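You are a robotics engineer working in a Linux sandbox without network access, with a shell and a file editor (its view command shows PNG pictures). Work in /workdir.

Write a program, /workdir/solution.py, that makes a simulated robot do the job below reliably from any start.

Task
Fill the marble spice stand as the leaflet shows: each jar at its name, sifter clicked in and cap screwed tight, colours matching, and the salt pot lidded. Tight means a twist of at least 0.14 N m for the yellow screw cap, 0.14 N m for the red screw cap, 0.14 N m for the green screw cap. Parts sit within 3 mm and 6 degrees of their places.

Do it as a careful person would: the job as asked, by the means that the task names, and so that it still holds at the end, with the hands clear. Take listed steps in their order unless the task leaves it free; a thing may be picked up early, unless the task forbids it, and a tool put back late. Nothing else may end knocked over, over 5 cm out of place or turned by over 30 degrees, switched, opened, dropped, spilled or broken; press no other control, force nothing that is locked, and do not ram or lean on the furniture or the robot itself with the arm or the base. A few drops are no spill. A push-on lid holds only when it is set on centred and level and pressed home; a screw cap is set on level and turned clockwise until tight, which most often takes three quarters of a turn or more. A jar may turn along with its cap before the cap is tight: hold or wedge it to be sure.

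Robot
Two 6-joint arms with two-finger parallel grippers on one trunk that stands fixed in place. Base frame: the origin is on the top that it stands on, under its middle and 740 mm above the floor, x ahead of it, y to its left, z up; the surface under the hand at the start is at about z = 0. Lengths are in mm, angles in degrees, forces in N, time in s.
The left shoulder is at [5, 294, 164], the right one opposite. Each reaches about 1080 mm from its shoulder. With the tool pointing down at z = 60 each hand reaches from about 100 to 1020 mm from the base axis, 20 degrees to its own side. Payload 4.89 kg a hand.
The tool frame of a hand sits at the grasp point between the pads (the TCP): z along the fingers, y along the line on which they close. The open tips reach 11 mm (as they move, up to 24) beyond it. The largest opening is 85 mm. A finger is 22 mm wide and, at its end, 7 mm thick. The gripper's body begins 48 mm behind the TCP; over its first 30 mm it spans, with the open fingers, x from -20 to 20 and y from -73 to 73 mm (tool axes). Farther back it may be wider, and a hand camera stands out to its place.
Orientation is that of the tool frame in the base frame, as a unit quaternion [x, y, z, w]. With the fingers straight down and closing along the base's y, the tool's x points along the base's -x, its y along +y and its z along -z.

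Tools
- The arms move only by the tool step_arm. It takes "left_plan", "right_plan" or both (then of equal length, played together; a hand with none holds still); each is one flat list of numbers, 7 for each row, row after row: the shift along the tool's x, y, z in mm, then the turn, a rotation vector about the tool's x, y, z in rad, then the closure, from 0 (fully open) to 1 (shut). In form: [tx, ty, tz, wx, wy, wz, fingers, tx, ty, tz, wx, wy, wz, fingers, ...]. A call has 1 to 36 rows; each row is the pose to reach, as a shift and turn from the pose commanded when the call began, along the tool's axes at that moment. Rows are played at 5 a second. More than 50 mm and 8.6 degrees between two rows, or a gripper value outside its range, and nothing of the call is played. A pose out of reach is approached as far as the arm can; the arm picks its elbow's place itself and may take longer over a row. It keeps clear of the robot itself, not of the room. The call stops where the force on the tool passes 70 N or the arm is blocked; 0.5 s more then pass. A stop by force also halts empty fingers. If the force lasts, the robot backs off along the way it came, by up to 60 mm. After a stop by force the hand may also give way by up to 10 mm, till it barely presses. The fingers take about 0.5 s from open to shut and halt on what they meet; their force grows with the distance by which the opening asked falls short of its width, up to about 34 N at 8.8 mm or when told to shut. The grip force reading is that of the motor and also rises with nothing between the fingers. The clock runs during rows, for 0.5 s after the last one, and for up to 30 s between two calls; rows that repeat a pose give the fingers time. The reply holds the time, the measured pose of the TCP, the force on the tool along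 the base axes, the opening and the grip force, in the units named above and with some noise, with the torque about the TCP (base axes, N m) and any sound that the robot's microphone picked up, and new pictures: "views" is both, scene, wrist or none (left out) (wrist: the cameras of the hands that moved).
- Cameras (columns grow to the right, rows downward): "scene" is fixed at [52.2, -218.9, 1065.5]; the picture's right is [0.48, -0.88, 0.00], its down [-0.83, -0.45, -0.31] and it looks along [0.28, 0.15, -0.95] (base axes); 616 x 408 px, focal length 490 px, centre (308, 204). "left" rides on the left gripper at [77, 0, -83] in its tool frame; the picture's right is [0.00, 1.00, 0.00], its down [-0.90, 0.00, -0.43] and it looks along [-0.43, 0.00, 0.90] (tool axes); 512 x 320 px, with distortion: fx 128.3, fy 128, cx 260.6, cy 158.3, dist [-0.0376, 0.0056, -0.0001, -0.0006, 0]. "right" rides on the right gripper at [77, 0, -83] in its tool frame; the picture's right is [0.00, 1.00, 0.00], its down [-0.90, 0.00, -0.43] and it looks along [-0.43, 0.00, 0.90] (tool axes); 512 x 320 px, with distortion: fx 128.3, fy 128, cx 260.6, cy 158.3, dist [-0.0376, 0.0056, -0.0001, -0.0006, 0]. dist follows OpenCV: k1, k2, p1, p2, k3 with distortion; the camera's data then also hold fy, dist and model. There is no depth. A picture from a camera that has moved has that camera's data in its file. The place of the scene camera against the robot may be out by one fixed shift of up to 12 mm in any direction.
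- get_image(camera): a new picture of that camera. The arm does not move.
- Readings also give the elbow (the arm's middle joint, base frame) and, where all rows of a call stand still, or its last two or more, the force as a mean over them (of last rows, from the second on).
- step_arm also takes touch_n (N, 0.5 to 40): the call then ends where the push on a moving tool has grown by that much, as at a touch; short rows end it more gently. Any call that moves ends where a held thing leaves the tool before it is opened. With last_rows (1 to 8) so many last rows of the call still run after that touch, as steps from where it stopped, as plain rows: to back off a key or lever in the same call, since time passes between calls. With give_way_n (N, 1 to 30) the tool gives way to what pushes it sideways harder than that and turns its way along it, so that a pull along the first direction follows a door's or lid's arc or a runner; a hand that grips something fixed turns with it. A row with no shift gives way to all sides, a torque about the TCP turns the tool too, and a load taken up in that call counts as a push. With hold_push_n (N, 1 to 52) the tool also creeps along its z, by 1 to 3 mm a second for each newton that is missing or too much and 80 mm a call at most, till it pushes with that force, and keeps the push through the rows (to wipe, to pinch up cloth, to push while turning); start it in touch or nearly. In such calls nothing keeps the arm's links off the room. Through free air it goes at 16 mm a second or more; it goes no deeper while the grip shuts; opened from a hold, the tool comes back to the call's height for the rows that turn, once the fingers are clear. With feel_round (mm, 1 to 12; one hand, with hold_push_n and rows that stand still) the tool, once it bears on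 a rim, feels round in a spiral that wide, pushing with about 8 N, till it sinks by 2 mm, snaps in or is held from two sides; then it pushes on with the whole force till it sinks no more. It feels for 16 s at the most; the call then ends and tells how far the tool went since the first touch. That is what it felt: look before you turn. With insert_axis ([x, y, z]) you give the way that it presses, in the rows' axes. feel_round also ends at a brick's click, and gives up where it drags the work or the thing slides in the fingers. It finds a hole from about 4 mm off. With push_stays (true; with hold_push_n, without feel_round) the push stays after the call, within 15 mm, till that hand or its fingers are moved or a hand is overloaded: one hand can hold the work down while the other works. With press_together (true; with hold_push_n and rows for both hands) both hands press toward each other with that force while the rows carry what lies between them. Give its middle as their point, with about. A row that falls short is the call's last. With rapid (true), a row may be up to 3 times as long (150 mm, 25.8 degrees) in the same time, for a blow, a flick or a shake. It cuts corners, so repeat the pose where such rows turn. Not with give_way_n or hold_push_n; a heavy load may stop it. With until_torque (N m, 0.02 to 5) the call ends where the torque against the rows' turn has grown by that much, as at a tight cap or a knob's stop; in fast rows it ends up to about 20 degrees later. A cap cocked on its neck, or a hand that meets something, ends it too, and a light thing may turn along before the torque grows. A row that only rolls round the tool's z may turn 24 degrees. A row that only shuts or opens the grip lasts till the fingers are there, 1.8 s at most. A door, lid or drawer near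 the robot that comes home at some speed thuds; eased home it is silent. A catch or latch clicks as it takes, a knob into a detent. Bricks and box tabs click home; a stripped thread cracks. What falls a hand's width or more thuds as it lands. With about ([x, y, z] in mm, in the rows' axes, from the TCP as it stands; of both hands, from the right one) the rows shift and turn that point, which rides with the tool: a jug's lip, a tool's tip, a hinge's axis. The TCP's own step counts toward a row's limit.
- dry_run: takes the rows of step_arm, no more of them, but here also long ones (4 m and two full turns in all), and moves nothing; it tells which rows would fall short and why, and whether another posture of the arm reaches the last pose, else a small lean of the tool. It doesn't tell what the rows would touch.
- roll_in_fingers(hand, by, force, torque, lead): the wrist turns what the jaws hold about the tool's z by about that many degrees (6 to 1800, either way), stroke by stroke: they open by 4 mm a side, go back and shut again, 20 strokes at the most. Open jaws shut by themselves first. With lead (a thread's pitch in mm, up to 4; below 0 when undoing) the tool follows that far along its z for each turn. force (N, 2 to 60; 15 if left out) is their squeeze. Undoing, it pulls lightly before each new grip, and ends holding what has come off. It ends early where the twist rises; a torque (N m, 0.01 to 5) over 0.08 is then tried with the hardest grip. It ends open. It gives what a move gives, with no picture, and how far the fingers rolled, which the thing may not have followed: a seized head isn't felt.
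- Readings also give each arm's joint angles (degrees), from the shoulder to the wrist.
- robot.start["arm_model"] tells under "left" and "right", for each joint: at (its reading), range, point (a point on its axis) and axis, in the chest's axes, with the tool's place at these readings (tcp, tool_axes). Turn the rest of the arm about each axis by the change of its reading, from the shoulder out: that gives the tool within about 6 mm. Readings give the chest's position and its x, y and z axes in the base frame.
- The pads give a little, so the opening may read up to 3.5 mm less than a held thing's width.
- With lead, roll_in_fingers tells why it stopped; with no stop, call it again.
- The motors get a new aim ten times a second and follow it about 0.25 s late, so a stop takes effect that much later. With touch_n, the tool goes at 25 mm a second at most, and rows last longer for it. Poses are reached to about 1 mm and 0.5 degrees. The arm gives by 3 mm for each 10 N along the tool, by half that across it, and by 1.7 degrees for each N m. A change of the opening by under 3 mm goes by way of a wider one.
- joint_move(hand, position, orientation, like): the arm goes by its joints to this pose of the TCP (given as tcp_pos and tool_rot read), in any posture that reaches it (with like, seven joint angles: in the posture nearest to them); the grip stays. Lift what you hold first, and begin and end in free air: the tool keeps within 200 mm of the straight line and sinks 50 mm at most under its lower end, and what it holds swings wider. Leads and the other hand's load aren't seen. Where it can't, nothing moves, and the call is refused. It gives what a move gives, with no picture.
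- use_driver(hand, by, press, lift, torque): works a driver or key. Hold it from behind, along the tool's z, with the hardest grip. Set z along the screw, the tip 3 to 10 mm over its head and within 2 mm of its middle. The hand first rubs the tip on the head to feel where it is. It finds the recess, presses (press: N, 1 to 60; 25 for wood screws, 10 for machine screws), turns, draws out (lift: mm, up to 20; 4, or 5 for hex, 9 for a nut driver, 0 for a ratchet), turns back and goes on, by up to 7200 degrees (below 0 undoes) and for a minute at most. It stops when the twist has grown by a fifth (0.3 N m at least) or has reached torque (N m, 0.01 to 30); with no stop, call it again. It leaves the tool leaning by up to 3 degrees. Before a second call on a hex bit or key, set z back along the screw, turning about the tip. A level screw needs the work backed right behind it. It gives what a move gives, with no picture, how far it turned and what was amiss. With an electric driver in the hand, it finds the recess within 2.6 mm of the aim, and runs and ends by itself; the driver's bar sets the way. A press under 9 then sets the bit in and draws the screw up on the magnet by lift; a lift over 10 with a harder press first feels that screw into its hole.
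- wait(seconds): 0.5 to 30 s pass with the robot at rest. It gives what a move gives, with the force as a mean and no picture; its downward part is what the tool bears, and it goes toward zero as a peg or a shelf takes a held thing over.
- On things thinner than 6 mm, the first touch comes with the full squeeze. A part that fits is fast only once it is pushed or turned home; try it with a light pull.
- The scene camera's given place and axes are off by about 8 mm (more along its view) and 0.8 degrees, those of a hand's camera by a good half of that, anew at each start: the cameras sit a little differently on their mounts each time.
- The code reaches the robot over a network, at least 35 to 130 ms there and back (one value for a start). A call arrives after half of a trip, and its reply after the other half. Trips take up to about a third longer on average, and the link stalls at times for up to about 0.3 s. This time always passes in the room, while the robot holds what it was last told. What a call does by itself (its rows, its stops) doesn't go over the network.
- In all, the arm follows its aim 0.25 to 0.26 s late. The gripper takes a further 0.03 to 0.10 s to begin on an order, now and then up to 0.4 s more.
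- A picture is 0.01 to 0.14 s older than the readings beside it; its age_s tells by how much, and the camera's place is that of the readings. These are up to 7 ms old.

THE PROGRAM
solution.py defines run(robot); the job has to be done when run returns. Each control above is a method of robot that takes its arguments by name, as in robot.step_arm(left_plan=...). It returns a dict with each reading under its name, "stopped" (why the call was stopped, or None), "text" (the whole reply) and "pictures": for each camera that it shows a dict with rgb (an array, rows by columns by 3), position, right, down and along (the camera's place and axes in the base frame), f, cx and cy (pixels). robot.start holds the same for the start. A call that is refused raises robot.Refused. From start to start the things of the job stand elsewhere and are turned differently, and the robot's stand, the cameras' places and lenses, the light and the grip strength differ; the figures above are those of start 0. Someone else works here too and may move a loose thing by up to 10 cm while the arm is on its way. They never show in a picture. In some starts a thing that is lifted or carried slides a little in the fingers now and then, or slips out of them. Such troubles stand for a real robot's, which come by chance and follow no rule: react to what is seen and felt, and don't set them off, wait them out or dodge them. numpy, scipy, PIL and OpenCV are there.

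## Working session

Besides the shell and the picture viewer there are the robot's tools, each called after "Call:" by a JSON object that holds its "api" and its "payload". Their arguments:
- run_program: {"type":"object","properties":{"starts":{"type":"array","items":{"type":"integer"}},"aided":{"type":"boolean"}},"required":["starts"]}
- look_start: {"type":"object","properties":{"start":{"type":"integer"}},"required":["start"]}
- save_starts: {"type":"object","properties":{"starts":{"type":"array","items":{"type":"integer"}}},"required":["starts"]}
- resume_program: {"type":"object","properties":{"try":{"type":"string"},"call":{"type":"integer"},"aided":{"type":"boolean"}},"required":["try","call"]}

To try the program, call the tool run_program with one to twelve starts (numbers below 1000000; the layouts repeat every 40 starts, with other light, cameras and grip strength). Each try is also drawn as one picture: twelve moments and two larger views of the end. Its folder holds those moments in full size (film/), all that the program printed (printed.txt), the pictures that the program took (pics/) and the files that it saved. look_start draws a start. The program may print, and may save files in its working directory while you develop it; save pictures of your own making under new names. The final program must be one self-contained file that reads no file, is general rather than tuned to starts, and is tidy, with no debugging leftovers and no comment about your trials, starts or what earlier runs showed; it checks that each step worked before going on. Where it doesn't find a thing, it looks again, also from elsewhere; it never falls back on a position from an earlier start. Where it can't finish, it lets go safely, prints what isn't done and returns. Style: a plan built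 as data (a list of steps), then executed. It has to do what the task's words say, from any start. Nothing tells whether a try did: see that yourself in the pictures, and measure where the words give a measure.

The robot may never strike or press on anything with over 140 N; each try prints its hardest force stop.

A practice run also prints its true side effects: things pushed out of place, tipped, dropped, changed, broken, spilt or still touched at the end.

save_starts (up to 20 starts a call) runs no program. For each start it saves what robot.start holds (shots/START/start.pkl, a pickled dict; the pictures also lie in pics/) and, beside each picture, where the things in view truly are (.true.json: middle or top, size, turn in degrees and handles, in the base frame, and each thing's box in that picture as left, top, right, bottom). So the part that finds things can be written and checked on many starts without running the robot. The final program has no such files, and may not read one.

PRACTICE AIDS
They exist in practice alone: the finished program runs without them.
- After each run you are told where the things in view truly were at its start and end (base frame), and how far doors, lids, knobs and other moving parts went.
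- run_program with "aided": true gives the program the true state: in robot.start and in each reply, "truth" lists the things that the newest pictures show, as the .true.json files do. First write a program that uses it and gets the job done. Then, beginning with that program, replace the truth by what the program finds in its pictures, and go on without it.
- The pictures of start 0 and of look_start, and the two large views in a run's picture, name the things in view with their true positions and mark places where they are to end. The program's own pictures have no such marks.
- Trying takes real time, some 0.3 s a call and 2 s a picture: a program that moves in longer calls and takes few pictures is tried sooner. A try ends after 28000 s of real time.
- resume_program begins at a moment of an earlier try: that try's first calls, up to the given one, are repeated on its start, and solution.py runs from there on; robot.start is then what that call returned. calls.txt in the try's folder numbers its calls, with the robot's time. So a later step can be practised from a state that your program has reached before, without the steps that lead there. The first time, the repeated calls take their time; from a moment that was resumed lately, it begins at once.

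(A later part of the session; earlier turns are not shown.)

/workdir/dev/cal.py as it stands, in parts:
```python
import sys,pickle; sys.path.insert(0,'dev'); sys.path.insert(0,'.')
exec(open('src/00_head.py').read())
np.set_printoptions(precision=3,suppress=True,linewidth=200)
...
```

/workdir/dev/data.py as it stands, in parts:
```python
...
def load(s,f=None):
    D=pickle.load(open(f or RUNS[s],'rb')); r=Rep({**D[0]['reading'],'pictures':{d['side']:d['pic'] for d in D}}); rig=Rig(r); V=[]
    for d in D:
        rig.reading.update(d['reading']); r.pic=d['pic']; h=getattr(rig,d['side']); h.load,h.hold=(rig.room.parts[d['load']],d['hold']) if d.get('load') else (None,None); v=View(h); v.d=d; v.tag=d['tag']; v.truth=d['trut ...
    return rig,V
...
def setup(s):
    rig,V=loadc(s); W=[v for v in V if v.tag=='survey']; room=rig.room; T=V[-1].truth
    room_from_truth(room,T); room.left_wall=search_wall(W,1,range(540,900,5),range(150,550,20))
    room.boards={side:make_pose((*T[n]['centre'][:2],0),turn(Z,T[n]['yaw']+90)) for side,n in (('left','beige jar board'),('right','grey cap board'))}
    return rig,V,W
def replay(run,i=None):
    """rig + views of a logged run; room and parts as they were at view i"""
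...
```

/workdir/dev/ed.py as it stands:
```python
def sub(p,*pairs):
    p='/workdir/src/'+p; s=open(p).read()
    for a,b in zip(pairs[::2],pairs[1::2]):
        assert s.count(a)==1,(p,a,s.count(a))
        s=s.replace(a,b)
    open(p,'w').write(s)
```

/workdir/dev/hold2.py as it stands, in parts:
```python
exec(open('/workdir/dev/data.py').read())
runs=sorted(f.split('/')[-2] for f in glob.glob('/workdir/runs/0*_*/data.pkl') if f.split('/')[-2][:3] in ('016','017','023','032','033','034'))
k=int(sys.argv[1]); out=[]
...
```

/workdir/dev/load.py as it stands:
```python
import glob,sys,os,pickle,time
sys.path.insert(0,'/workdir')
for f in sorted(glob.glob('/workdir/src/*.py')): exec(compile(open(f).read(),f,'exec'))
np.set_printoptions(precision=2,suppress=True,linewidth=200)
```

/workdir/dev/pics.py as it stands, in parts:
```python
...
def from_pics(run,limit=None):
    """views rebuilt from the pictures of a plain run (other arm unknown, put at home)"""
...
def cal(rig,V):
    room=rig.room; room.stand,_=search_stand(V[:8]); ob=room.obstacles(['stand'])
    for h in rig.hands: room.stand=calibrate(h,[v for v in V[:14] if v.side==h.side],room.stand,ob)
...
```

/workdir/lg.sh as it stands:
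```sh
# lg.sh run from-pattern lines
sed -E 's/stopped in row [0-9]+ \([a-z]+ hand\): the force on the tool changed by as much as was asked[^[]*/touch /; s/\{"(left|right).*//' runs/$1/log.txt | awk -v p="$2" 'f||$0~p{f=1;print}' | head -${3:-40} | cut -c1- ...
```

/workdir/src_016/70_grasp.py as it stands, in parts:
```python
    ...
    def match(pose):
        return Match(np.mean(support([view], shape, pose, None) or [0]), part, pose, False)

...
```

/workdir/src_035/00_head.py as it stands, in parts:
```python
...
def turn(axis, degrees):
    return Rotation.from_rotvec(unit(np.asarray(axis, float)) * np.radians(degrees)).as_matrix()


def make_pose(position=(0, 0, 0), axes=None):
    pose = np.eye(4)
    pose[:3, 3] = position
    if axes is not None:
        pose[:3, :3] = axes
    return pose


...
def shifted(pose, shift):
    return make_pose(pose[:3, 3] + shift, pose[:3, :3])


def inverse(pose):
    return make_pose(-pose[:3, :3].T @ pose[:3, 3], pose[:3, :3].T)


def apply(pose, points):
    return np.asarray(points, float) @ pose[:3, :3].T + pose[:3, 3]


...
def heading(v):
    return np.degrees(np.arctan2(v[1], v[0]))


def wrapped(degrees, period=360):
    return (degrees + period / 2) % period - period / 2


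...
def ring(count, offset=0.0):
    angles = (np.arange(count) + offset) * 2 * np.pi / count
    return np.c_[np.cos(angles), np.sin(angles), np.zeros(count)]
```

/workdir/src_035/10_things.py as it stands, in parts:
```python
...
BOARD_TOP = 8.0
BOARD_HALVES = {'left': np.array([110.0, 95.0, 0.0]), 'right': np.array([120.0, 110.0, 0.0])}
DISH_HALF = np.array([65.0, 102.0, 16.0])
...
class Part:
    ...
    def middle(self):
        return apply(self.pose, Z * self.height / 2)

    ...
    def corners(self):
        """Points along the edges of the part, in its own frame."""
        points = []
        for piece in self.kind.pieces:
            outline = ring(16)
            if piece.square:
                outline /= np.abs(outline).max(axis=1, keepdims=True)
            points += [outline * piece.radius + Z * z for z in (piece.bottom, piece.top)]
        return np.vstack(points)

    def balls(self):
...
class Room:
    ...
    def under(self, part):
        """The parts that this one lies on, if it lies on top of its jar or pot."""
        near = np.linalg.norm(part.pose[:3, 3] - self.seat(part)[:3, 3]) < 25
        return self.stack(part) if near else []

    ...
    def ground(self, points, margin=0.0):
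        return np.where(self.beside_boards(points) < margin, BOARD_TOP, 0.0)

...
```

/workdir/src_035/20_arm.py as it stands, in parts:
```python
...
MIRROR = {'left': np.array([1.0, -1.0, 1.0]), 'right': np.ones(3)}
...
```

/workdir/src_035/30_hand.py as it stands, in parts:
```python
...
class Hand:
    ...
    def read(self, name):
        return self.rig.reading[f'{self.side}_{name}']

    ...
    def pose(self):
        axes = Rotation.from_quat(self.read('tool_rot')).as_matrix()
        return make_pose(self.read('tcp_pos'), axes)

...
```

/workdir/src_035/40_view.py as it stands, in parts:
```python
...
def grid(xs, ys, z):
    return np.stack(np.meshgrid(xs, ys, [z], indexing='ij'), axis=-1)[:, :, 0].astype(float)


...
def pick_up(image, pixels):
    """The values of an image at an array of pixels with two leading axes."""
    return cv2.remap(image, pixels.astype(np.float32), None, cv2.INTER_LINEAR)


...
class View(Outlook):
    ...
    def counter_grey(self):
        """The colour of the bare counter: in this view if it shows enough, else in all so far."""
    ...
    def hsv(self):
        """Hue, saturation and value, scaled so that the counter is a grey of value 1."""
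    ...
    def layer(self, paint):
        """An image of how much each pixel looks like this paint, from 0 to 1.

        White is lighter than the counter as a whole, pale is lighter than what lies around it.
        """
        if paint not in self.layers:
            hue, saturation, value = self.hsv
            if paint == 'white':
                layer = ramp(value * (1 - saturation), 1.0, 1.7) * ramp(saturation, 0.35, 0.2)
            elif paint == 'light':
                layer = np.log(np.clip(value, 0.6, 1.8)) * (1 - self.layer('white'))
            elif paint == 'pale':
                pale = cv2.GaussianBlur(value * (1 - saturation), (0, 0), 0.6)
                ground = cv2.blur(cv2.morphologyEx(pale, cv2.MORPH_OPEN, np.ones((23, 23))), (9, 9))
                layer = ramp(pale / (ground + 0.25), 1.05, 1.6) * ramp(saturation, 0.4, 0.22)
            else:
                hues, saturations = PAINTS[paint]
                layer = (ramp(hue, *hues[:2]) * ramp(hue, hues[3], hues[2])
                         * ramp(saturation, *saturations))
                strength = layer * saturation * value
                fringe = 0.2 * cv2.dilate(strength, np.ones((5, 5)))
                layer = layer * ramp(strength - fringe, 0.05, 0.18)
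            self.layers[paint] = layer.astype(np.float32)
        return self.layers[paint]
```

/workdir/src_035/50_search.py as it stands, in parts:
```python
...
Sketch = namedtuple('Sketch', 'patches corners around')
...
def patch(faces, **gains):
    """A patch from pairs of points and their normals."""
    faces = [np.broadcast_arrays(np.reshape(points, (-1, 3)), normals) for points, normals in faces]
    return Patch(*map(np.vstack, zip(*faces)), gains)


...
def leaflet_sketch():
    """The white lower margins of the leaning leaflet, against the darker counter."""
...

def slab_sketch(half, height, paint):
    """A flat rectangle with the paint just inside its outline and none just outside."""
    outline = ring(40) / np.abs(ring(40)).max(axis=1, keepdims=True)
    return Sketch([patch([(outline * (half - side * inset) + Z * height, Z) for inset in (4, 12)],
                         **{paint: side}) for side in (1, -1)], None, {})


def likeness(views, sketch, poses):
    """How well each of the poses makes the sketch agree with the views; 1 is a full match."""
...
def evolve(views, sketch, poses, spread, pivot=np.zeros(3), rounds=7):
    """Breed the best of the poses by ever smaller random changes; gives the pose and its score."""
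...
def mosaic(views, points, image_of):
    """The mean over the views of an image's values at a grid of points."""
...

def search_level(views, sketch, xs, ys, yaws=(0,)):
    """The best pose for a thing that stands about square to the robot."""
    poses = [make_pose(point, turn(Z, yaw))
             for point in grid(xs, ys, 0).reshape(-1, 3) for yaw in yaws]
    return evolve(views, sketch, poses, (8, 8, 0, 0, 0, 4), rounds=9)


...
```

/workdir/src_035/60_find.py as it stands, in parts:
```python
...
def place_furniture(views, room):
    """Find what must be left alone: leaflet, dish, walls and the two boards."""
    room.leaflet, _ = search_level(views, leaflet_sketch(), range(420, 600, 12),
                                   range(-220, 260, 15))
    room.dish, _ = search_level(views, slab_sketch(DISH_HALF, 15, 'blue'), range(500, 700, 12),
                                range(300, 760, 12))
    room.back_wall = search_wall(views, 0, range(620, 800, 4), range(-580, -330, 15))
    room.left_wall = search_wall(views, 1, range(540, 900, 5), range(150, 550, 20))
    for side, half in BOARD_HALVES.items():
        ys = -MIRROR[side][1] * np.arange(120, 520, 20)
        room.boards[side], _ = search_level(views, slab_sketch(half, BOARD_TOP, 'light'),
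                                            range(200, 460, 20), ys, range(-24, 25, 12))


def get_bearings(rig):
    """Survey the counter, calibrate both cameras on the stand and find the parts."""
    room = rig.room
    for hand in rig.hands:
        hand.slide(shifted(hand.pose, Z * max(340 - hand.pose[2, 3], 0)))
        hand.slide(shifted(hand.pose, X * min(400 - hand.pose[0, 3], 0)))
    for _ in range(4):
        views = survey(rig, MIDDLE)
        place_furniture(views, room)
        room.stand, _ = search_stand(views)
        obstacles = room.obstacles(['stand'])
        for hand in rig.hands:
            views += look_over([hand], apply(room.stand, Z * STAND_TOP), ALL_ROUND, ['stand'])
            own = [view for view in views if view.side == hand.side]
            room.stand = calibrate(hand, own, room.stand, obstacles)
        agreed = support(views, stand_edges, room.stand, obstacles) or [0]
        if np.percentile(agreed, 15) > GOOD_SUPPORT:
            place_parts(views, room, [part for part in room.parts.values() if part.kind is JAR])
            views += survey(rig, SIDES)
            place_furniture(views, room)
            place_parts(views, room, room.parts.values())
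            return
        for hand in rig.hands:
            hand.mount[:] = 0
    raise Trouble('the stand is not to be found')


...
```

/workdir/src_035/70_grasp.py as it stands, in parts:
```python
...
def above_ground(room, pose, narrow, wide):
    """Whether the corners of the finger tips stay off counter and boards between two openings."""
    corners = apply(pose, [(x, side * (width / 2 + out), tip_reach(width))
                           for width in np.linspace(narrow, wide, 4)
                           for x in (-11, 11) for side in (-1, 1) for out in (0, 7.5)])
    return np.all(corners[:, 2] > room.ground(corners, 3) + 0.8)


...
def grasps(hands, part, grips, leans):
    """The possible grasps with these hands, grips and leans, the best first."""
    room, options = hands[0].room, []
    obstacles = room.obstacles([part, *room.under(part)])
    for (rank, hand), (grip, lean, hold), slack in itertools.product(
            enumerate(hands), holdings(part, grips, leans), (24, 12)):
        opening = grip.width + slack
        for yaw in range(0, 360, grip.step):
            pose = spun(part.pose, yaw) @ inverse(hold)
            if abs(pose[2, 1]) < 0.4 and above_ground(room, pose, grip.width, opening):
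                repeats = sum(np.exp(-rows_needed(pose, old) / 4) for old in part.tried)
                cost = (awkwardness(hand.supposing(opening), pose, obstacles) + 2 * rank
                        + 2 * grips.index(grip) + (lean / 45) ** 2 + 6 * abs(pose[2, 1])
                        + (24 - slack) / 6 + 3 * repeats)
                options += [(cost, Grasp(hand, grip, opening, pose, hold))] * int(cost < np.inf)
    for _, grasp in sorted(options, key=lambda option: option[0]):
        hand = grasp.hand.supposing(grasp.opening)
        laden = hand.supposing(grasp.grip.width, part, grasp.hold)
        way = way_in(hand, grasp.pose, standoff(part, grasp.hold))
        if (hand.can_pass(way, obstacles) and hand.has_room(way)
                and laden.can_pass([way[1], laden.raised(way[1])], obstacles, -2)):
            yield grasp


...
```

View /workdir/v/b1.png

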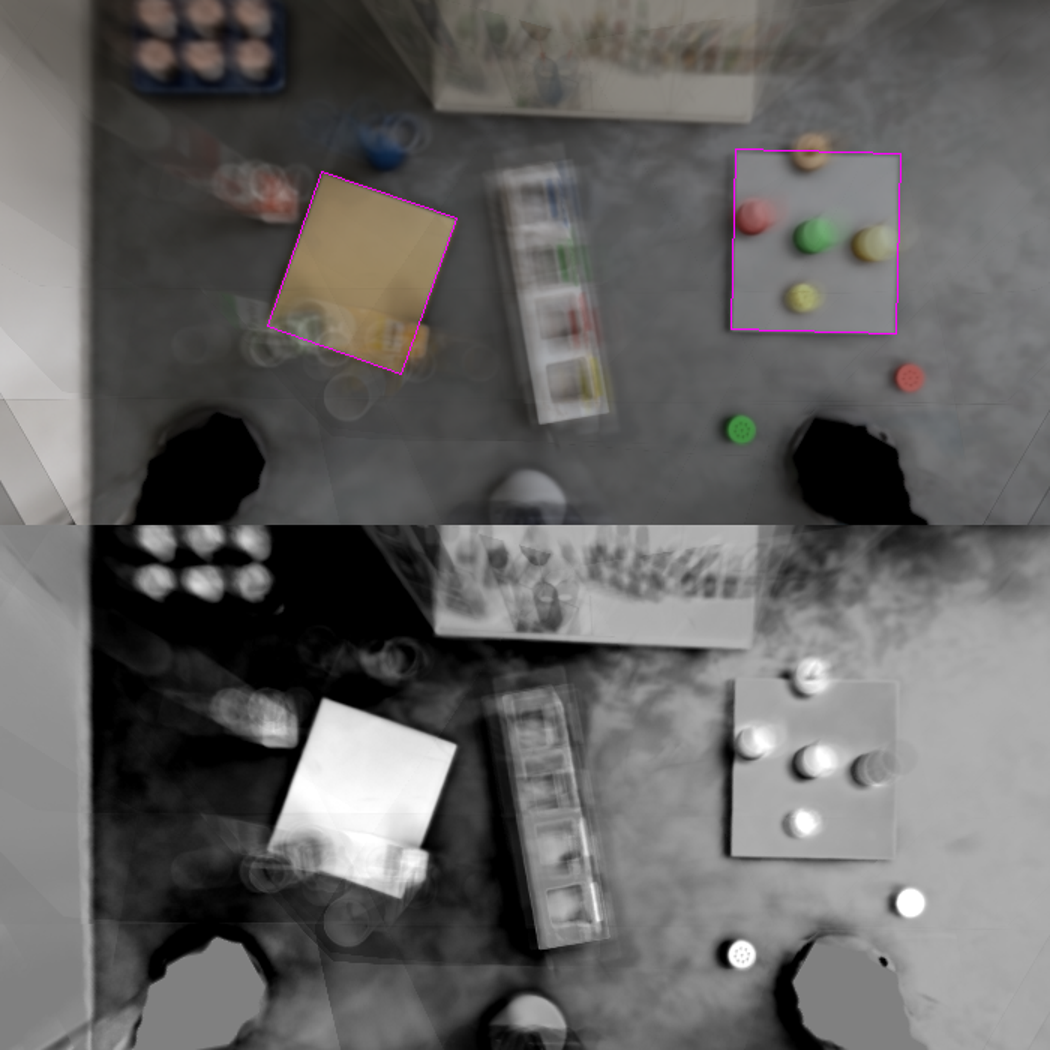

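```bash
cd /workdir; cat > /tmp/b2.py <<'E'
exec(open('/workdir/dev/pics.py').read())
rig,V=from_pics('035_start403'); cal(rig,V); room=rig.room
sk=slab_sketch(BOARD_HALVES['right'],BOARD_TOP,'light')
def rivals(W):
    poses=np.array([make_pose(p,turn(Z,y)) for p in grid(range(200,460,20),-np.arange(120,520,20),0).reshape(-1,3) for y in range(-24,25,12)])
    s=likeness(W,sk,poses)
    for i in np.argsort(-s)[:10]: print('  ',poses[i][:2,3],round(heading(poses[i][:3,0])),f'{s[i]:.3f}')
    print(search_level(W,sk,range(200,460,20),-np.arange(120,520,20),range(-24,25,12))[0][:2,3])
rivals(V[:20])
for i,v in enumerate(V):
    if abs(v.tool[2,3]-250)<25 and i>20: print(i,v.name,v.tool[:3,3])
E
python3 /tmp/b2.py
```

```text
   [ 200. -120.] 12 0.069
   [ 220. -120.] 12 0.068
   [ 220. -380.] -12 0.063
   [ 380. -140.] 0 0.059
   [ 360. -400.] 0 0.056
   [ 380. -400.] -12 0.056
   [ 280. -380.] -12 0.055
   [ 360. -120.] -12 0.054
   [ 360. -400.] -12 0.053
   [ 260. -380.] -12 0.052
[ 358.04 -388.48]
73 290_right.png [ 250.42 -303.52  245.86]
74 292_right.png [ 262.17 -370.66  264.55]
75 294_right.png [ 284.65 -432.93  244.17]
93 349_left.png [421.92 149.56 260.54]
94 351_left.png [388.7  169.59 247.86]
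95 353_left.png [329.96 127.85 227.77]
96 355_left.png [299.53 198.55 249.4 ]
97 357_left.png [421.1  288.01 260.02]
98 359_left.png [388.32 399.33 246.63]
99 361_left.png [303.84 299.48 259.7 ]
100 364_right.png [ 419.88 -148.79  259.25]
101 366_right.png [ 389.85 -171.86  250.16]
102 368_right.png [ 330.78 -132.37  230.95]
103 370_right.png [ 300.99 -201.2   250.24]
104 372_right.png [ 418.87 -288.2   260.44]
105 374_right.png [ 391.59 -403.18  249.76]
106 376_right.png [ 298.18 -300.68  260.91]
125 423_left.png [422.08 151.58 259.58]
126 425_left.png [390.4  168.47 249.07]
127 428_left.png [329.59 127.12 229.7 ]
128 430_left.png [299.72 198.83 248.84]
129 432_left.png [421.14 289.57 258.4 ]
130 434_left.png [391.12 399.53 248.29]
131 436_left.png [296.38 298.46 259.5 ]
132 438_right.png [ 421.45 -152.05  262.5 ]
133 440_right.png [ 390.68 -170.97  249.77]
134 442_right.png [ 331.24 -129.23  228.89]
135 444_right.png [ 297.68 -203.77  249.84]
136 446_right.png [ 421.41 -289.35  261.25]
137 448_right.png [ 390.83 -398.25  249.31]
138 450_right.png [ 298.72 -302.79  261.45]
```

```bash
cd /workdir; cat >> /tmp/b2.py <<'E'
print('---'); rivals(V[93:107]); print('---'); rivals(V[125:139])
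E
sed -i '/^for i,v in enumerate/,+1d' /tmp/b2.py; python3 /tmp/b2.py
```

```text
   [ 200. -120.] 12 0.069
   [ 220. -120.] 12 0.068
   [ 220. -380.] -12 0.063
   [ 380. -140.] 0 0.059
   [ 360. -400.] 0 0.056
   [ 380. -400.] -12 0.056
   [ 280. -380.] -12 0.055
   [ 360. -120.] -12 0.054
   [ 360. -400.] -12 0.053
   [ 260. -380.] -12 0.052
[ 358.04 -388.48]
---
   [ 280. -300.] -12 0.072
   [ 360. -280.] 24 0.062
   [ 340. -120.] -24 0.062
   [ 380. -400.] 12 0.059
   [ 320. -120.] -12 0.059
   [ 200. -240.] 24 0.056
   [ 420. -400.] 24 0.054
   [ 340. -240.] 24 0.054
   [ 200. -120.] 12 0.054
   [ 440. -280.] 12 0.053
[ 362.99 -282.22]
---
   [ 280. -300.] -12 0.071
   [ 340. -120.] -24 0.062
   [ 360. -280.] 24 0.061
   [ 380. -400.] 12 0.059
   [ 320. -120.] -12 0.059
   [ 200. -240.] 24 0.058
   [ 340. -300.] 12 0.053
   [ 420. -400.] 24 0.053
   [ 340. -240.] 24 0.053
   [ 440. -280.] 12 0.052
[ 357.31 -283.03]
```

```bash
cd /workdir; cat > dev/mos.py <<'E'
# cache of top-down mosaics with the true boards
exec(open('/workdir/dev/pics.py').read())
k=int(sys.argv[1]); out=[]
P=grid(range(0,700,2),range(-700,700,2),BOARD_TOP)
def save(name,W,room,T):
    M=np.dstack([mosaic(W,P,lambda v:np.log(v.rgb[...,c]/v.counter_grey()[c]+0.1).astype(np.float32)) for c in range(3)]+[mosaic(W,P,lambda v:v.layer('light'))]).astype(np.float16)
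    place_furniture(W,room); out.append((name,M,dict(room.boards),T))
def boards(T): return {s:(*T[n]['centre'][:2],T[n]['yaw']+90) for s,n in (('left','beige jar board'),('right','grey cap board')) if n in T}
runs=sorted(f.split('/')[-2] for f in glob.glob('/workdir/runs/0*_*/data.pkl') if f.split('/')[-2][:3] in ('016','017','023','032','033','034'))
for run in runs[k::2]:
    rig,V=replay(run); W=[v for v in V if v.tag.startswith('get_bearings')][-20:]
    if len(V)>25: save(run,W,rig.room,boards(V[-1].truth))
    del V,rig,W
TT={400:{'left':(331,210,5),'right':(365,-372,13)},401:{'left':(356,294,-1),'right':(320,-262,-8)},402:{'left':(332,429,-3),'right':(340,-173,0)},403:{'right':(356,-384,-1)},404:{'left':(334,314,-10),'right':(349,-286,1)},405:{'right':(325,-378,3)},406:{'left':(323,295,7),'right':(340,-273,0)},407:{'right':(353,-171,3)},408:{'left':(320,305,-16),'right':(289,-275,5)},409:{'left':(344,270,-2),'right':(340,-323,0)},410:{'left':(315,352,4),'right':(334,-234,2)},411:{'left':(312,363,-10)}}
for s in list(TT)[k::2]:
    rig,V=from_pics(f'035_start{s}',None if s==403 else 20); cal(rig,V); save(f'035_{s}',V[:20],rig.room,TT[s])
    if s==403: save('403b',V[93:107],rig.room,TT[s]); save('403c',V[125:139],rig.room,TT[s])
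pickle.dump(out,open(f'/tmp/mos{k}.pkl','wb'))
E
export OMP_NUM_THREADS=1 OPENBLAS_NUM_THREADS=1; time (python3 dev/mos.py 0 & python3 dev/mos.py 1; wait) 2>&1 | tail; ls -la /tmp/mos?.pkl
```

```text
-rw-r--r-- 1 agent agent 74497379 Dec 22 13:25 /tmp/mos0.pkl
-rw-r--r-- 1 agent agent 76457654 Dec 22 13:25 /tmp/mos1.pkl
real	4m18.852s
user	8m14.095s
sys	0m4.102s
```

```bash
cd /workdir; cat > /tmp/b3.py <<'E'
exec(open('/workdir/dev/load.py').read())
D=pickle.load(open('/tmp/mos0.pkl','rb'))+pickle.load(open('/tmp/mos1.pkl','rb'))
T=np.array([(*t[:2],wrapped(t[2],180),s=='left') for d in D for s,t in d[3].items()])
for l in (1,0): print(T[T[:,3]==l].min(0),T[T[:,3]==l].max(0))
def search(L,side,scale,inset,step=4):
    half=BOARD_HALVES[side]; outline=ring(40,.5)/np.abs(ring(40,.5)).max(axis=1,keepdims=True)
    places=grid(range(200,460,step),-MIRROR[side][1]*np.arange(120,520,step),0).reshape(-1,1,3); S=[]
    yaws=range(-30,31,2)
    for yaw in yaws:
        a,b=(pick_up(L,((places+(outline*(half+i))@turn(Z,yaw).T)-(0,-700,0))[...,1::-1]/2) for i in (-inset,inset))
        S.append(np.tanh((a-b)/scale).mean(axis=1))
    S=np.array(S); i,j=np.unravel_index(S.argmax(),S.shape)
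    return places[j,0],yaws[i],S,places[:,0]
k=int(sys.argv[1])
for name,f,scale,inset in [('light',lambda M:M[...,3],.05,5),('log',lambda M:M[...,:3].mean(2),.05,5),('log',lambda M:M[...,:3].mean(2),.1,5),('max',lambda M:M[...,:3].max(2),.05,5)][k::2]:
    R=[]
    for run,M,old,T in D:
        L=np.ascontiguousarray(f(M.astype(np.float32)))
        for s,t in T.items():
            p,y,S,P=search(L,s,scale,inset); far=np.linalg.norm(P[:,:2]-t[:2],axis=1)>20
            R.append((S[:,~far].max()-S[:,far].max(),S.max(),np.linalg.norm(p[:2]-t[:2]),abs(wrapped(y-t[2],180)),np.linalg.norm(old[s][:2,3]-t[:2]),run,s))
    R.sort(); print(name,scale,inset,'err max',max(r[2] for r in R),'yaw',max(r[3] for r in R),'old>8',[(r[5],round(r[4])) for r in R if r[4]>8])
    for r in R[:5]: print('   ',np.array(r[:5]),*r[5:])
E
export OMP_NUM_THREADS=1 OPENBLAS_NUM_THREADS=1; time (python3 /tmp/b3.py 0 >/tmp/o1 & python3 /tmp/b3.py 1 > /tmp/o2; wait); cat /tmp/o1 /tmp/o2
```

```text
[261. 202. -20.   1.] [368. 429.  23.   1.]
[ 267. -390.  -11.    0.] [ 367. -171.   23.    0.]
light 0.05 5 err max 255.8906016249913 yaw 7.0 old>8 [('403c', 101), ('403b', 102), ('017_start3', 28), ('016_start11', 15), ('016_start3', 25), ('034_start341', 24), ('017_start21', 23)]
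    [ -0.1    0.57 252.55   7.     2.22] 016_start5 right
    [-0.04  0.87 36.35  1.    5.08] 035_402 left
    [ -0.01   0.55 255.89   7.     4.53] 033_start45 right
    [0.   0.85 4.24 1.   3.85] 034_start322 left
    [0.   0.56 4.   1.   4.92] 035_403 right
log 0.1 5 err max 36.013886210738214 yaw 3.0 old>8 [('016_start11', 15), ('016_start3', 25), ('017_start3', 28), ('034_start341', 24), ('017_start21', 23), ('403c', 101), ('403b', 102)]
    [-0.07  0.82 36.01  3.    5.08] 035_402 left
    [-0.    0.79 31.02  3.    3.85] 034_start322 left
    [0.04 0.79 1.41 1.   2.36] 016_start2 left
    [ 0.06  0.68 11.66  1.   15.23] 016_start11 right
    [0.1  0.86 4.12 1.   0.2 ] 034_start335 left
[261. 202. -20.   1.] [368. 429.  23.   1.]
[ 267. -390.  -11.    0.] [ 367. -171.   23.    0.]
log 0.05 5 err max 36.013886210738214 yaw 3.0 old>8 [('016_start11', 15), ('016_start3', 25), ('017_start3', 28), ('034_start341', 24), ('017_start21', 23), ('403c', 101), ('403b', 102)]
    [-0.11  0.87 36.01  1.    5.08] 035_402 left
    [-0.03  0.85 31.02  3.    3.85] 034_start322 left
    [0.   0.82 1.41 1.   2.36] 016_start2 left
    [ 0.01  0.75 11.66  1.   15.23] 016_start11 right
    [0.05 0.72 5.39 1.   2.22] 016_start5 right
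max 0.05 5 err max 36.345563690772494 yaw 5.0 old>8 [('016_start11', 15), ('017_start3', 28), ('016_start3', 25), ('034_start341', 24), ('017_start21', 23), ('403c', 101), ('403b', 102)]
    [-0.07  0.91 36.35  1.    5.08] 035_402 left
    [-0.03  0.88 35.36  1.    3.85] 034_start322 left
    [-0.01  0.86 29.02  1.    2.36] 016_start2 left
    [ 0.03  0.82 17.2   3.   15.23] 016_start11 right
    [0.03 0.7  2.24 1.   2.22] 016_start5 right
real	3m22.582s
user	5m55.685s
sys	0m36.653s
```

```bash
cd /workdir; sed -i 's/S.append(np.tanh((a-b)\/scale).mean(axis=1))/S.append(scale(a-b).mean(axis=1))/; s/^for name,f,scale,inset in .*/lg=lambda M:M[...,:3].mean(2); mx=lambda M:M[...,:3].max(2)\nfor name,f,scale,inset in [("log asinh.05",lg,lambda d:np.arcsinh(d\/.05),5),("max asinh.05",mx,lambda d:np.arcsinh(d\/.05),5),("max tanh.2",mx,lambda d:np.tanh(d\/.2),5),("max tanh.12",mx,lambda d:np.tanh(d\/.12),3.5)][k::2]:/; s/R.append((S\[:,~far\].max()-S\[:,far\].max()/R.append((S[:,~far].max()\/S[:,far].max()/' /tmp/b3.py; export OMP_NUM_THREADS=1 OPENBLAS_NUM_THREADS=1; time (python3 /tmp/b3.py 0 >/tmp/o1 & python3 /tmp/b3.py 1 > /tmp/o2; wait); cat /tmp/o1 /tmp/o2 | sed 's/old>8.*//' | grep -v '^\['
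```

```text
log asinh.05 <function <lambda> at 0x7f97c3af6480> 5 err max 15.231546211727817 yaw 2.0 
    [1.01 2.41 4.12 1.   5.08] 035_402 left
    [1.08 2.62 3.16 1.   3.85] 034_start322 left
    [1.1  2.42 1.41 1.   2.36] 016_start2 left
    [ 1.23  1.58 15.23  1.   15.23] 016_start11 right
    [1.32 2.84 1.   1.   0.2 ] 034_start335 left
max tanh.2 <function <lambda> at 0x7f97c3af65c0> 5 err max 11.661903789690601 yaw 3.0 
    [1.01 0.78 6.4  1.   5.08] 035_402 left
    [1.03 0.79 3.16 3.   3.85] 034_start322 left
    [1.09 0.78 5.1  1.   2.36] 016_start2 left
    [1.19 0.83 5.   1.   0.2 ] 034_start335 left
    [ 1.22  0.56 11.66  1.   15.23] 016_start11 right
max asinh.05 <function <lambda> at 0x7fac54652520> 5 err max 11.661903789690601 yaw 2.0 
    [1.03 2.63 4.12 1.   5.08] 035_402 left
    [1.07 2.77 3.16 1.   3.85] 034_start322 left
    [1.09 2.59 1.41 1.   2.36] 016_start2 left
    [ 1.18  1.62 11.66  1.   15.23] 016_start11 right
    [1.27 2.9  1.   1.   0.2 ] 034_start335 left
max tanh.12 <function <lambda> at 0x7fac54652660> 3.5 err max 11.661903789690601 yaw 3.0 
    [1.02 0.81 6.4  1.   5.08] 035_402 left
    [1.06 0.81 3.16 1.   3.85] 034_start322 left
    [1.18 0.84 4.12 1.   0.2 ] 034_start335 left
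    [1.18 0.83 1.41 1.   2.36] 016_start2 left
    [1.22 0.84 4.12 1.   1.42] 017_start15 left
real	3m18.011s
user	5m31.446s
sys	0m43.035s
```

```bash
cd /workdir; cat > /tmp/b4.py <<'E'
exec(open('/workdir/dev/load.py').read())
from PIL import Image
D=pickle.load(open('/tmp/mos0.pkl','rb'))+pickle.load(open('/tmp/mos1.pkl','rb'))
ims=[]
for n in ('035_402','034_start322','016_start11','403b','016_start5','034_start341'):
    M=[d[1] for d in D if d[0]==n][0].astype(np.float32)
    ims.append(((np.exp(M[...,:3])-.1)*90).clip(0,255).astype(np.uint8)[::-1,::-1])
Image.fromarray(np.vstack([np.hstack(ims[i:i+2]) for i in (0,2,4)])).save('v/b4.png')
E
python3 /tmp/b4.py
```

```text
(no output)
```

View /workdir/v/b4.png

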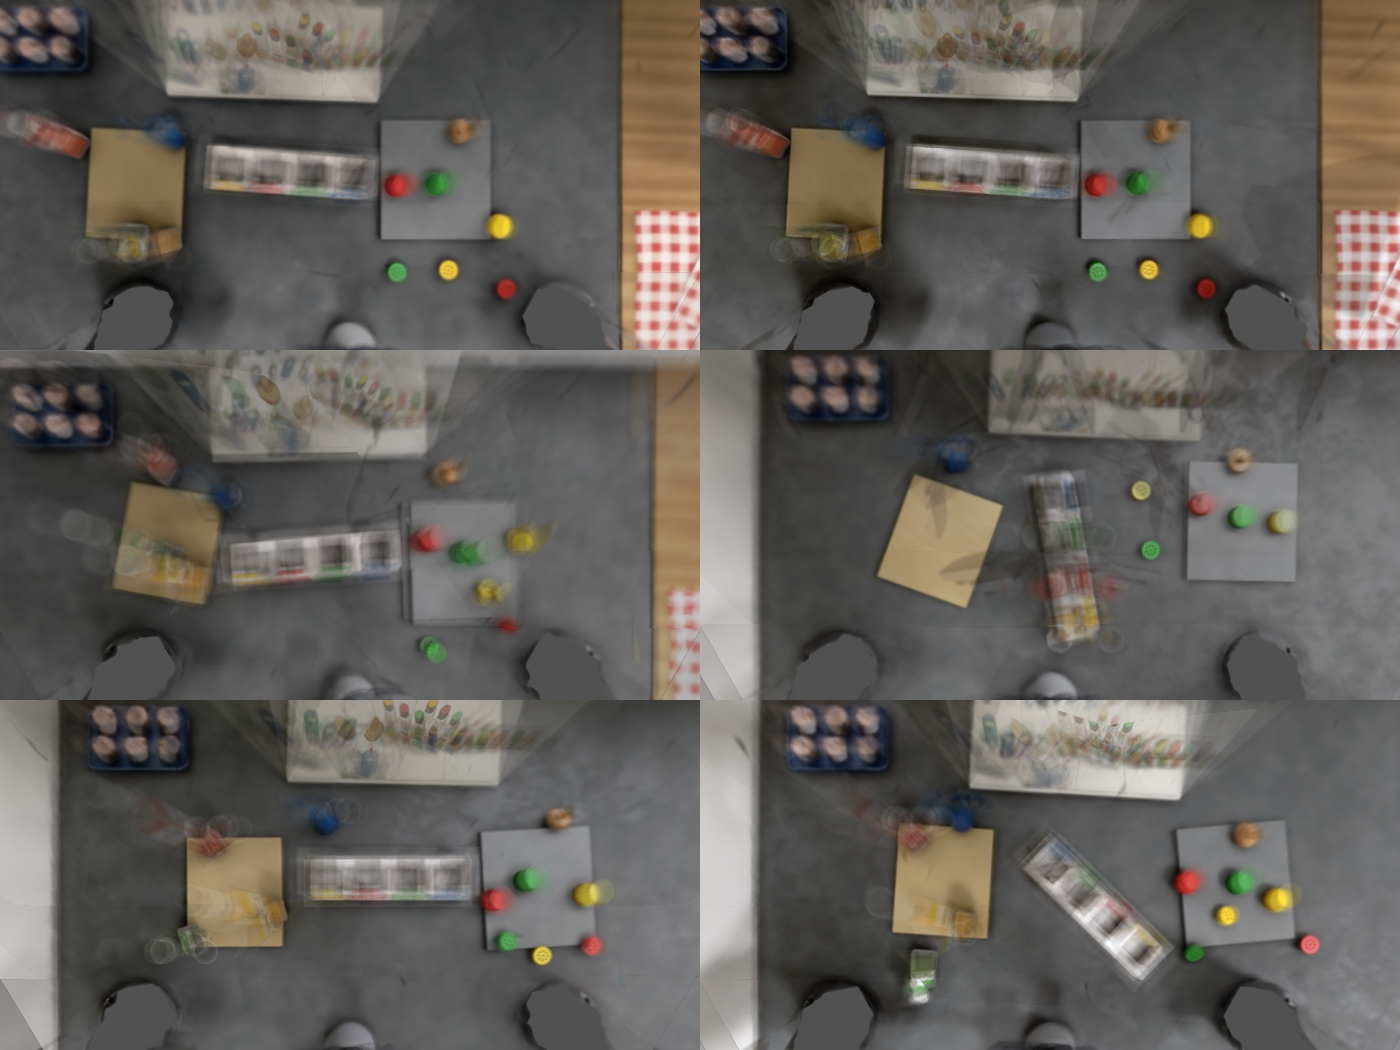

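```bash
cd /workdir; cat > /tmp/e.py <<'E'
exec(open('dev/ed.py').read())
sub('00_head.py','''    return np.c_[np.cos(angles), np.sin(angles), np.zeros(count)]
''','''    return np.c_[np.cos(angles), np.sin(angles), np.zeros(count)]


def square(count):
    return ring(count) / np.abs(ring(count)).max(axis=1, keepdims=True)
''')
sub('10_things.py','''        points = []
        for piece in self.kind.pieces:
            outline = ring(16)
            if piece.square:
                outline /= np.abs(outline).max(axis=1, keepdims=True)
            points += [outline * piece.radius + Z * z for z in (piece.bottom, piece.top)]
        return np.vstack(points)
''','''        return np.vstack([(square if piece.square else ring)(16) * piece.radius + Z * z
                          for piece in self.kind.pieces for z in (piece.bottom, piece.top)])
''')
sub('40_view.py','''            elif paint == 'light':
                layer = np.log(np.clip(value, 0.6, 1.8)) * (1 - self.layer('white'))
''','')
sub('50_search.py','''def slab_sketch(half, height, paint):
    """A flat rectangle with the paint just inside its outline and none just outside."""
    outline = ring(40) / np.abs(ring(40)).max(axis=1, keepdims=True)
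    return Sketch([patch([(outline * (half - side * inset) + Z * height, Z) for inset in (4, 12)],
                         **{paint: side}) for side in (1, -1)], None, {})
''','''def dish_sketch():
    """A rectangle with blue just inside its outline and none just outside."""
    return Sketch([patch([(square(40) * (DISH_HALF - side * gap) + Z * 15, Z) for gap in (4, 12)],
                         blue=side) for side in (1, -1)], None, {})
''','''def search_level(views, sketch, xs, ys, yaws=(0,)):
    """The best pose for a thing that stands about square to the robot."""
    poses = [make_pose(point, turn(Z, yaw))
             for point in grid(xs, ys, 0).reshape(-1, 3) for yaw in yaws]
    return evolve(views, sketch, poses, (8, 8, 0, 0, 0, 4), rounds=9)
''','''def search_level(views, sketch, xs, ys):
    """The best pose for a thing that stands about square to the robot."""
    poses = [make_pose(point) for point in grid(xs, ys, 0).reshape(-1, 3)]
    return evolve(views, sketch, poses, (8, 8, 0, 0, 0, 4), rounds=9)[0]


def search_board(views, half, xs, ys):
    """The pose of a board, told by a step in brightness all round it, even a faint one."""
    counter = grid(range(0, 700, 2), range(-700, 700, 2), BOARD_TOP)
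    light = mosaic(views, counter, lambda view: np.log(view.hsv[2] + 0.1))
    places, found = grid(xs, ys, 0).reshape(-1, 1, 3), []
    for yaw in range(-30, 31, 2):
        outlines = (places + square(40) * (half + gap) @ turn(Z, yaw).T for gap in (-5, 5))
        inside, outside = (pick_up(light, (points - counter[0, 0])[..., 1::-1] / 2)
                           for points in outlines)
        scores = np.arcsinh((inside - outside) / 0.05).mean(axis=1)
        found.append((make_pose(places[scores.argmax(), 0], turn(Z, yaw)), scores.max()))
    return max(found, key=lambda match: match[1])[0]
''')
sub('60_find.py','''    room.leaflet, _ = search_level(views, leaflet_sketch(), range(420, 600, 12),
                                   range(-220, 260, 15))
    room.dish, _ = search_level(views, slab_sketch(DISH_HALF, 15, 'blue'), range(500, 700, 12),
                                range(300, 760, 12))
''','''    room.leaflet = search_level(views, leaflet_sketch(), range(420, 600, 12), range(-220, 260, 15))
    room.dish = search_level(views, dish_sketch(), range(500, 700, 12), range(300, 760, 12))
''','''        ys = -MIRROR[side][1] * np.arange(120, 520, 20)
        room.boards[side], _ = search_level(views, slab_sketch(half, BOARD_TOP, 'light'),
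                                            range(200, 460, 20), ys, range(-24, 25, 12))
''','''        ys = -MIRROR[side][1] * np.arange(120, 520, 4)
        room.boards[side] = search_board(views, half, range(200, 460, 4), ys)
''')
sub('70_grasp.py','''    """The possible grasps with these hands, grips and leans, the best first."""
    room, options = hands[0].room, []
    obstacles = room.obstacles([part, *room.under(part)])
''','''    """The possible grasps with these hands, grips and leans, the best first.

    A part that is seen to lie flat on the counter overrules a board supposed to be under it.
    """
    room, options = hands[0].room, []
    obstacles = room.obstacles([part, *room.under(part)])
    sunk = Z * part.flat * max(room.ground(part.middle[None])[0] - part.pose[2, 3], 0)
''','''            if abs(pose[2, 1]) < 0.4 and above_ground(room, pose, grip.width, opening):
''','''            if (abs(pose[2, 1]) < 0.4
                    and above_ground(room, shifted(pose, sunk), grip.width, opening)):
''')
E
python3 /tmp/e.py; grep -n "light" src/*.py | cut -c1-140
sed -i "s/+\[mosaic(W,P,lambda v:v.layer('light'))\]//" dev/mos.py
export OMP_NUM_THREADS=1 OPENBLAS_NUM_THREADS=1; time (python3 dev/mos.py 0 & python3 dev/mos.py 1; wait) 2>&1 | tail
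cat > /tmp/b5.py <<'E'
exec(open('/workdir/dev/load.py').read())
D=pickle.load(open('/tmp/mos0.pkl','rb'))+pickle.load(open('/tmp/mos1.pkl','rb'))
R=sorted((round(np.linalg.norm(B[s][:2,3]-t[:2]),1),round(abs(wrapped(heading(B[s][:3,0])-t[2],180))),run,s) for run,M,B,T in D for s,t in T.items())
print(len(R),R[len(R)//2],R[-6:])
E
python3 /tmp/b5.py
```

```text
src/40_view.py:147:        White is lighter than the counter as a whole, pale is lighter than what lies around it.
src/50_search.py:213:    light = mosaic(views, counter, lambda view: np.log(view.hsv[2] + 0.1))
src/50_search.py:217:        inside, outside = (pick_up(light, (points - counter[0, 0])[..., 1::-1] / 2)
src/55_edges.py:11:        'light': (0.35, 0.35, 0.2), 'deep': (0.14, 0.14, 0.08)}
src/55_edges.py:56:                edges.append(edges_of(rim[near], out[near], along[near], 'light'))
src/55_edges.py:119:    return edges_of(out * part.kind.pieces[0].radius, out, np.cross(Z, out), 'light')
src/55_edges.py:167:    """The parameters that make residuals small, heeding outliers little and prior lightly."""
148 (np.float64(2.0), 0, '023_start23', 'left') [(np.float64(4.0), 2, '023_start25', 'right'), (np.float64(4.1), 1, '017_start37', 'right'), (np.float64(4.1), 1, '035_402', 'left'), (np.float64(5.1), 1, '032_start70', 'left'), (np.float64(10.0), 0, '016_start2', 'right'), (np.float64(10.2), 1, '016_start11', 'right')]
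real	4m26.542s
user	8m21.941s
sys	0m8.971s
```

```bash
cd /workdir; cat > /tmp/p1.py <<'E'
exec(open('/workdir/dev/load.py').read())
R=[]
for f in sorted(glob.glob('runs/0[123]*_*/data.pkl')):
    D=pickle.load(open(f,'rb'))
    if len(D)<60: continue
    T=D[-1]['truth']; s=T['marble spice stand']; S=make_pose((*s['centre'][:2],0),turn(Z,s['yaw']))
    o=[apply(inverse(S),T[n]['centre'])[:2]-(u,0) for n,u in (('square turmeric jar',-112.5),('square paprika jar',-37.5),('square parsley jar',37.5),('salt pot',112.5),('salt pot lid',112.5))]
    if np.abs(o).max()<5: R.append(np.ravel(o))
R=np.array(R); print(len(R)); print('mean',R.mean(0)); print('std ',R.std(0)); print('min ',R.min(0)); print('max ',R.max(0))
print(np.sort(np.hypot(R[:,8],R[:,9]))[-10:],np.sort(np.hypot(R[:,6],R[:,7]))[-10:])
print(T['marble spice stand'],T['salt pot lid'])
E
python3 /tmp/p1.py
```

```text
49
mean [ 0.09  0.02  0.13 -0.02  0.01 -0.08  0.01  0.11  0.02  0.22]
std  [0.41 0.74 0.44 0.59 0.46 0.44 0.85 0.86 1.04 1.01]
min  [-1.1  -1.74 -0.71 -1.32 -0.83 -1.13 -1.58 -1.28 -2.21 -1.48]
max  [1.05 1.26 0.89 1.36 1.14 0.71 1.68 2.83 2.53 3.54]
[1.8  1.88 1.97 2.19 2.23 2.32 2.38 2.51 2.73 3.78] [1.66 1.67 1.68 1.7  1.72 1.8  1.8  1.82 1.89 2.9 ]
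{'name': 'marble spice stand', 'centre': [304.0, -20.0, 20.0], 'size': [310.0, 80.0, 40.0], 'yaw': -94.0, 'tilt': 0, 'foot_top_z': [0.0, 40.0]} {'name': 'salt pot lid', 'centre': [295.0, -133.0, 75.0], 'size': [46.0, 46.0, 28.0], 'yaw': -161.0, 'tilt': 0, 'foot_top_z': [61.0, 89.0]}
```

```bash
cd /workdir; sed -i 's/    if np.abs(o).max()<5: R.append(np.ravel(o))/    if np.abs(o).max()<5: R.append(np.ravel(o)); np.hypot(*o[4])>1.8 and print(f,o[2],o[3],o[4],[ (d["truth"]["marble spice stand"]["yaw"]) for d in D[-3:]], heading(D[-1]["room"]["stand"][:3,0]).round(2))/' /tmp/p1.py; python3 /tmp/p1.py | head -12; grep -l "not centred" runs/*/printed.txt; sh lg.sh 034_start322 '=== salt pot$' 45 180
```

```text
runs/016_start6/data.pkl [ 0.16 -0.19] [0.85 1.4 ] [1.83 1.21] [11.0, 11.0, 11.0] 11.28
runs/017_start13/data.pkl [ 0.51 -0.33] [ 1.54 -0.98] [ 2.53 -1.02] [92.0, 92.0, 92.0] 91.67
runs/017_start21/data.pkl [-0.02  0.71] [0.64 2.83] [1.34 3.54] [45.0, 45.0, 45.0] 45.2
runs/017_start26/data.pkl [-0.17  0.45] [-0.5   1.36] [-0.38  2.35] [-173.0, -173.0, -173.0] -172.57
runs/032_start47/data.pkl [-0.83  0.09] [0.22 1.57] [-1.12  2.03] [-26.0, -26.0, -26.0] -25.91
runs/032_start62/data.pkl [-0.38  0.41] [-1.21  0.24] [-2.21  0.31] [-176.0, -176.0, -176.0] -175.62
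runs/032_start70/data.pkl [-0.62  0.39] [0.95 1.41] [1.71 0.76] [130.0, 130.0, 130.0] 130.12
runs/032_start77/data.pkl [0.51 0.33] [0.54 0.95] [-0.5   1.91] [-92.0, -92.0, -92.0] -91.97
runs/034_start322/data.pkl [-0.38 -0.41] [-1.14 -1.24] [-2.14 -1.3 ] [-94.0, -94.0, -94.0] -94.3
49
mean [ 0.09  0.02  0.13 -0.02  0.01 -0.08  0.01  0.11  0.02  0.22]
std  [0.41 0.74 0.44 0.59 0.46 0.44 0.85 0.86 1.04 1.01]
runs/017_start16/printed.txt
runs/034_start322/printed.txt
runs/035_start400/printed.txt
runs/035_start410/printed.txt
 970.8 #499 attempt =========== salt pot
 979.2 #506   inspect v118 True [418.6 346.8  35.5] flat True err [-0.4 -0.2 -0.5] tilt 0.0/0
 979.2 #506   take left grip 44 open 68 lean 0 tooltilt 0 yaw -15
 987.0 #510     track_part v119 salt pot agreed 0.96 moved [0.2 0.5 0. ] err [-0.2  0.3 -0.5] tilt 0.0/0
 992.6 #514   take v119 done w 44.2
 994.4 #516   check_hold v120 err [-0.1  0.2  0.2] tilt 0.0/0 gripz 53.4
1000.7 #519   track_stand v121 True stand err [-0.6  0.4] -0.2
1000.7 #519   check_hold v121 err [-0.2  0.7 -0.3] tilt 0.3/0 gripz 53.4
1011.4 #524   > l touch_n=7 | touch [342.2   9.2  67.3] F [ 0.2 -0.1  1. ] w 44.2 
1012.7 #525   release v121 [342.2   9.2  67.2]
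1015.5 #528   track_stand v122 True stand err [-0.7  0.1] -0.3
1015.5 #528   track_part v122 salt pot agreed 0.67 moved [-0.6  0.1 -0. ] err [-0.7 -0.1 -0.5] tilt 0.0/0
1015.5 #528 attempt =========== salt pot lid
1026.6 #535   inspect v125 True [ 432.5 -218.7   22. ] flat True err [-0.5  0.3  0. ] tilt 0.0/0
1026.6 #535   take right grip 18 open 42 lean 0 tooltilt 0 yaw 24
1034.4 #539     track_part v126 salt pot lid agreed 1.00 moved [0.2 0.2 0. ] err [-0.3  0.5  0. ] tilt 0.0/0
1041.3 #545   take v126 done w 17.7
1043.1 #547   check_hold v127 err [ 0.5 -0.1 -0.9] tilt 0.0/0 gripz 42.1
1045.8 #549   track_stand v128 True stand err [-0.4  0.2] -0.3
1045.8 #549   check_hold v128 err [-0.2  0.3 -0.7] tilt 0.2/0 gripz 42.1
1045.8 #549   track_part v128 salt pot agreed 0.53 moved [-0.1  0.3  0. ] err [-0.6  0.4 -0.5] tilt 0.0/0
1053.1 #553   > r touch_n=7 | touch [341.3   8.5 101.9] F [0.3 0.  1.7] w 17.7 
1054.4 #554   release v128 [341.2   8.5 101.8]
1061.6 #558   > r touch_n=30 | touch [342.3   9.6 112.8] F [-0.5  0.2  2.1] w 0.0 
1062.7 #559   press v128 -0.2635320306433613
1064.0 #561   track_stand v129 True stand err [-0.4  0.5] -0.3
1064.0 #561   track_part v129 salt pot lid agreed 0.97 moved [-1.7 -0.5  0. ] err [-1.3  0.2  0. ] tilt 0.0/0
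1070.2 #563 attempt =========== salt pot lid
1077.7 #569   inspect v132 True [341.3   8.4  74.3] flat False err [-0.7 -0.6 -0.7] tilt 3.0/0
1077.7 #569   take left grip 18 open 42 lean 0 tooltilt 3 yaw -64
1085.4 #573     track_part v133 salt pot lid agreed 0.98 moved [ 0.6 -0.5 -0.6] err [-0.2 -1.1 -1.3] tilt 3.0/0
1091.6 #578   take v133 done w 17.2
1093.0 #579   set_down 
1093.0 #580     check_hold v134 err [ 0.2 -0.3 -0.4] tilt 3.0/1 gripz 40.1
1102.1 #583     > l touch_n=3 | touch [ 341.8 -142.5   47.7] F [0.9 1.1 1.1] w 17.2 
1103.4 #584     release v134 [ 341.8 -142.5   47.7]
1116.0 #592   inspect v137 True [ 340.7 -141.5   22. ] flat True err [-0.3  0.5 -0. ] tilt 0.0/0
1116.0 #592   take right grip 18 open 42 lean 0 tooltilt 0 yaw 90
1126.3 #596     track_part v138 salt pot lid agreed 1.00 moved [ 0.  -0.4 -0. ] err [-0.3  0.1 -0. ] tilt 0.0/0
1132.3 #601   take v138 done w 17.4
1134.0 #603   check_hold v139 err [ 0.3 -0.2 -0.2] tilt 0.2/1 gripz 41.2
1136.3 #605   track_stand v140 True stand err [-0.5  0.4] -0.3
1136.3 #605   check_hold v140 err [-0.2 -0.6  0.4] tilt 0.6/1 gripz 41.2
1136.3 #605   track_part v140 salt pot agreed 0.52 moved [0.2 0.1 0. ] err [-0.4  0.6 -0.5] tilt 0.0/0
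1144.5 #610   > r touch_n=7 | touch [343.4  11.  102.1] F [-0.3  0.   0.7] w 17.4 
```

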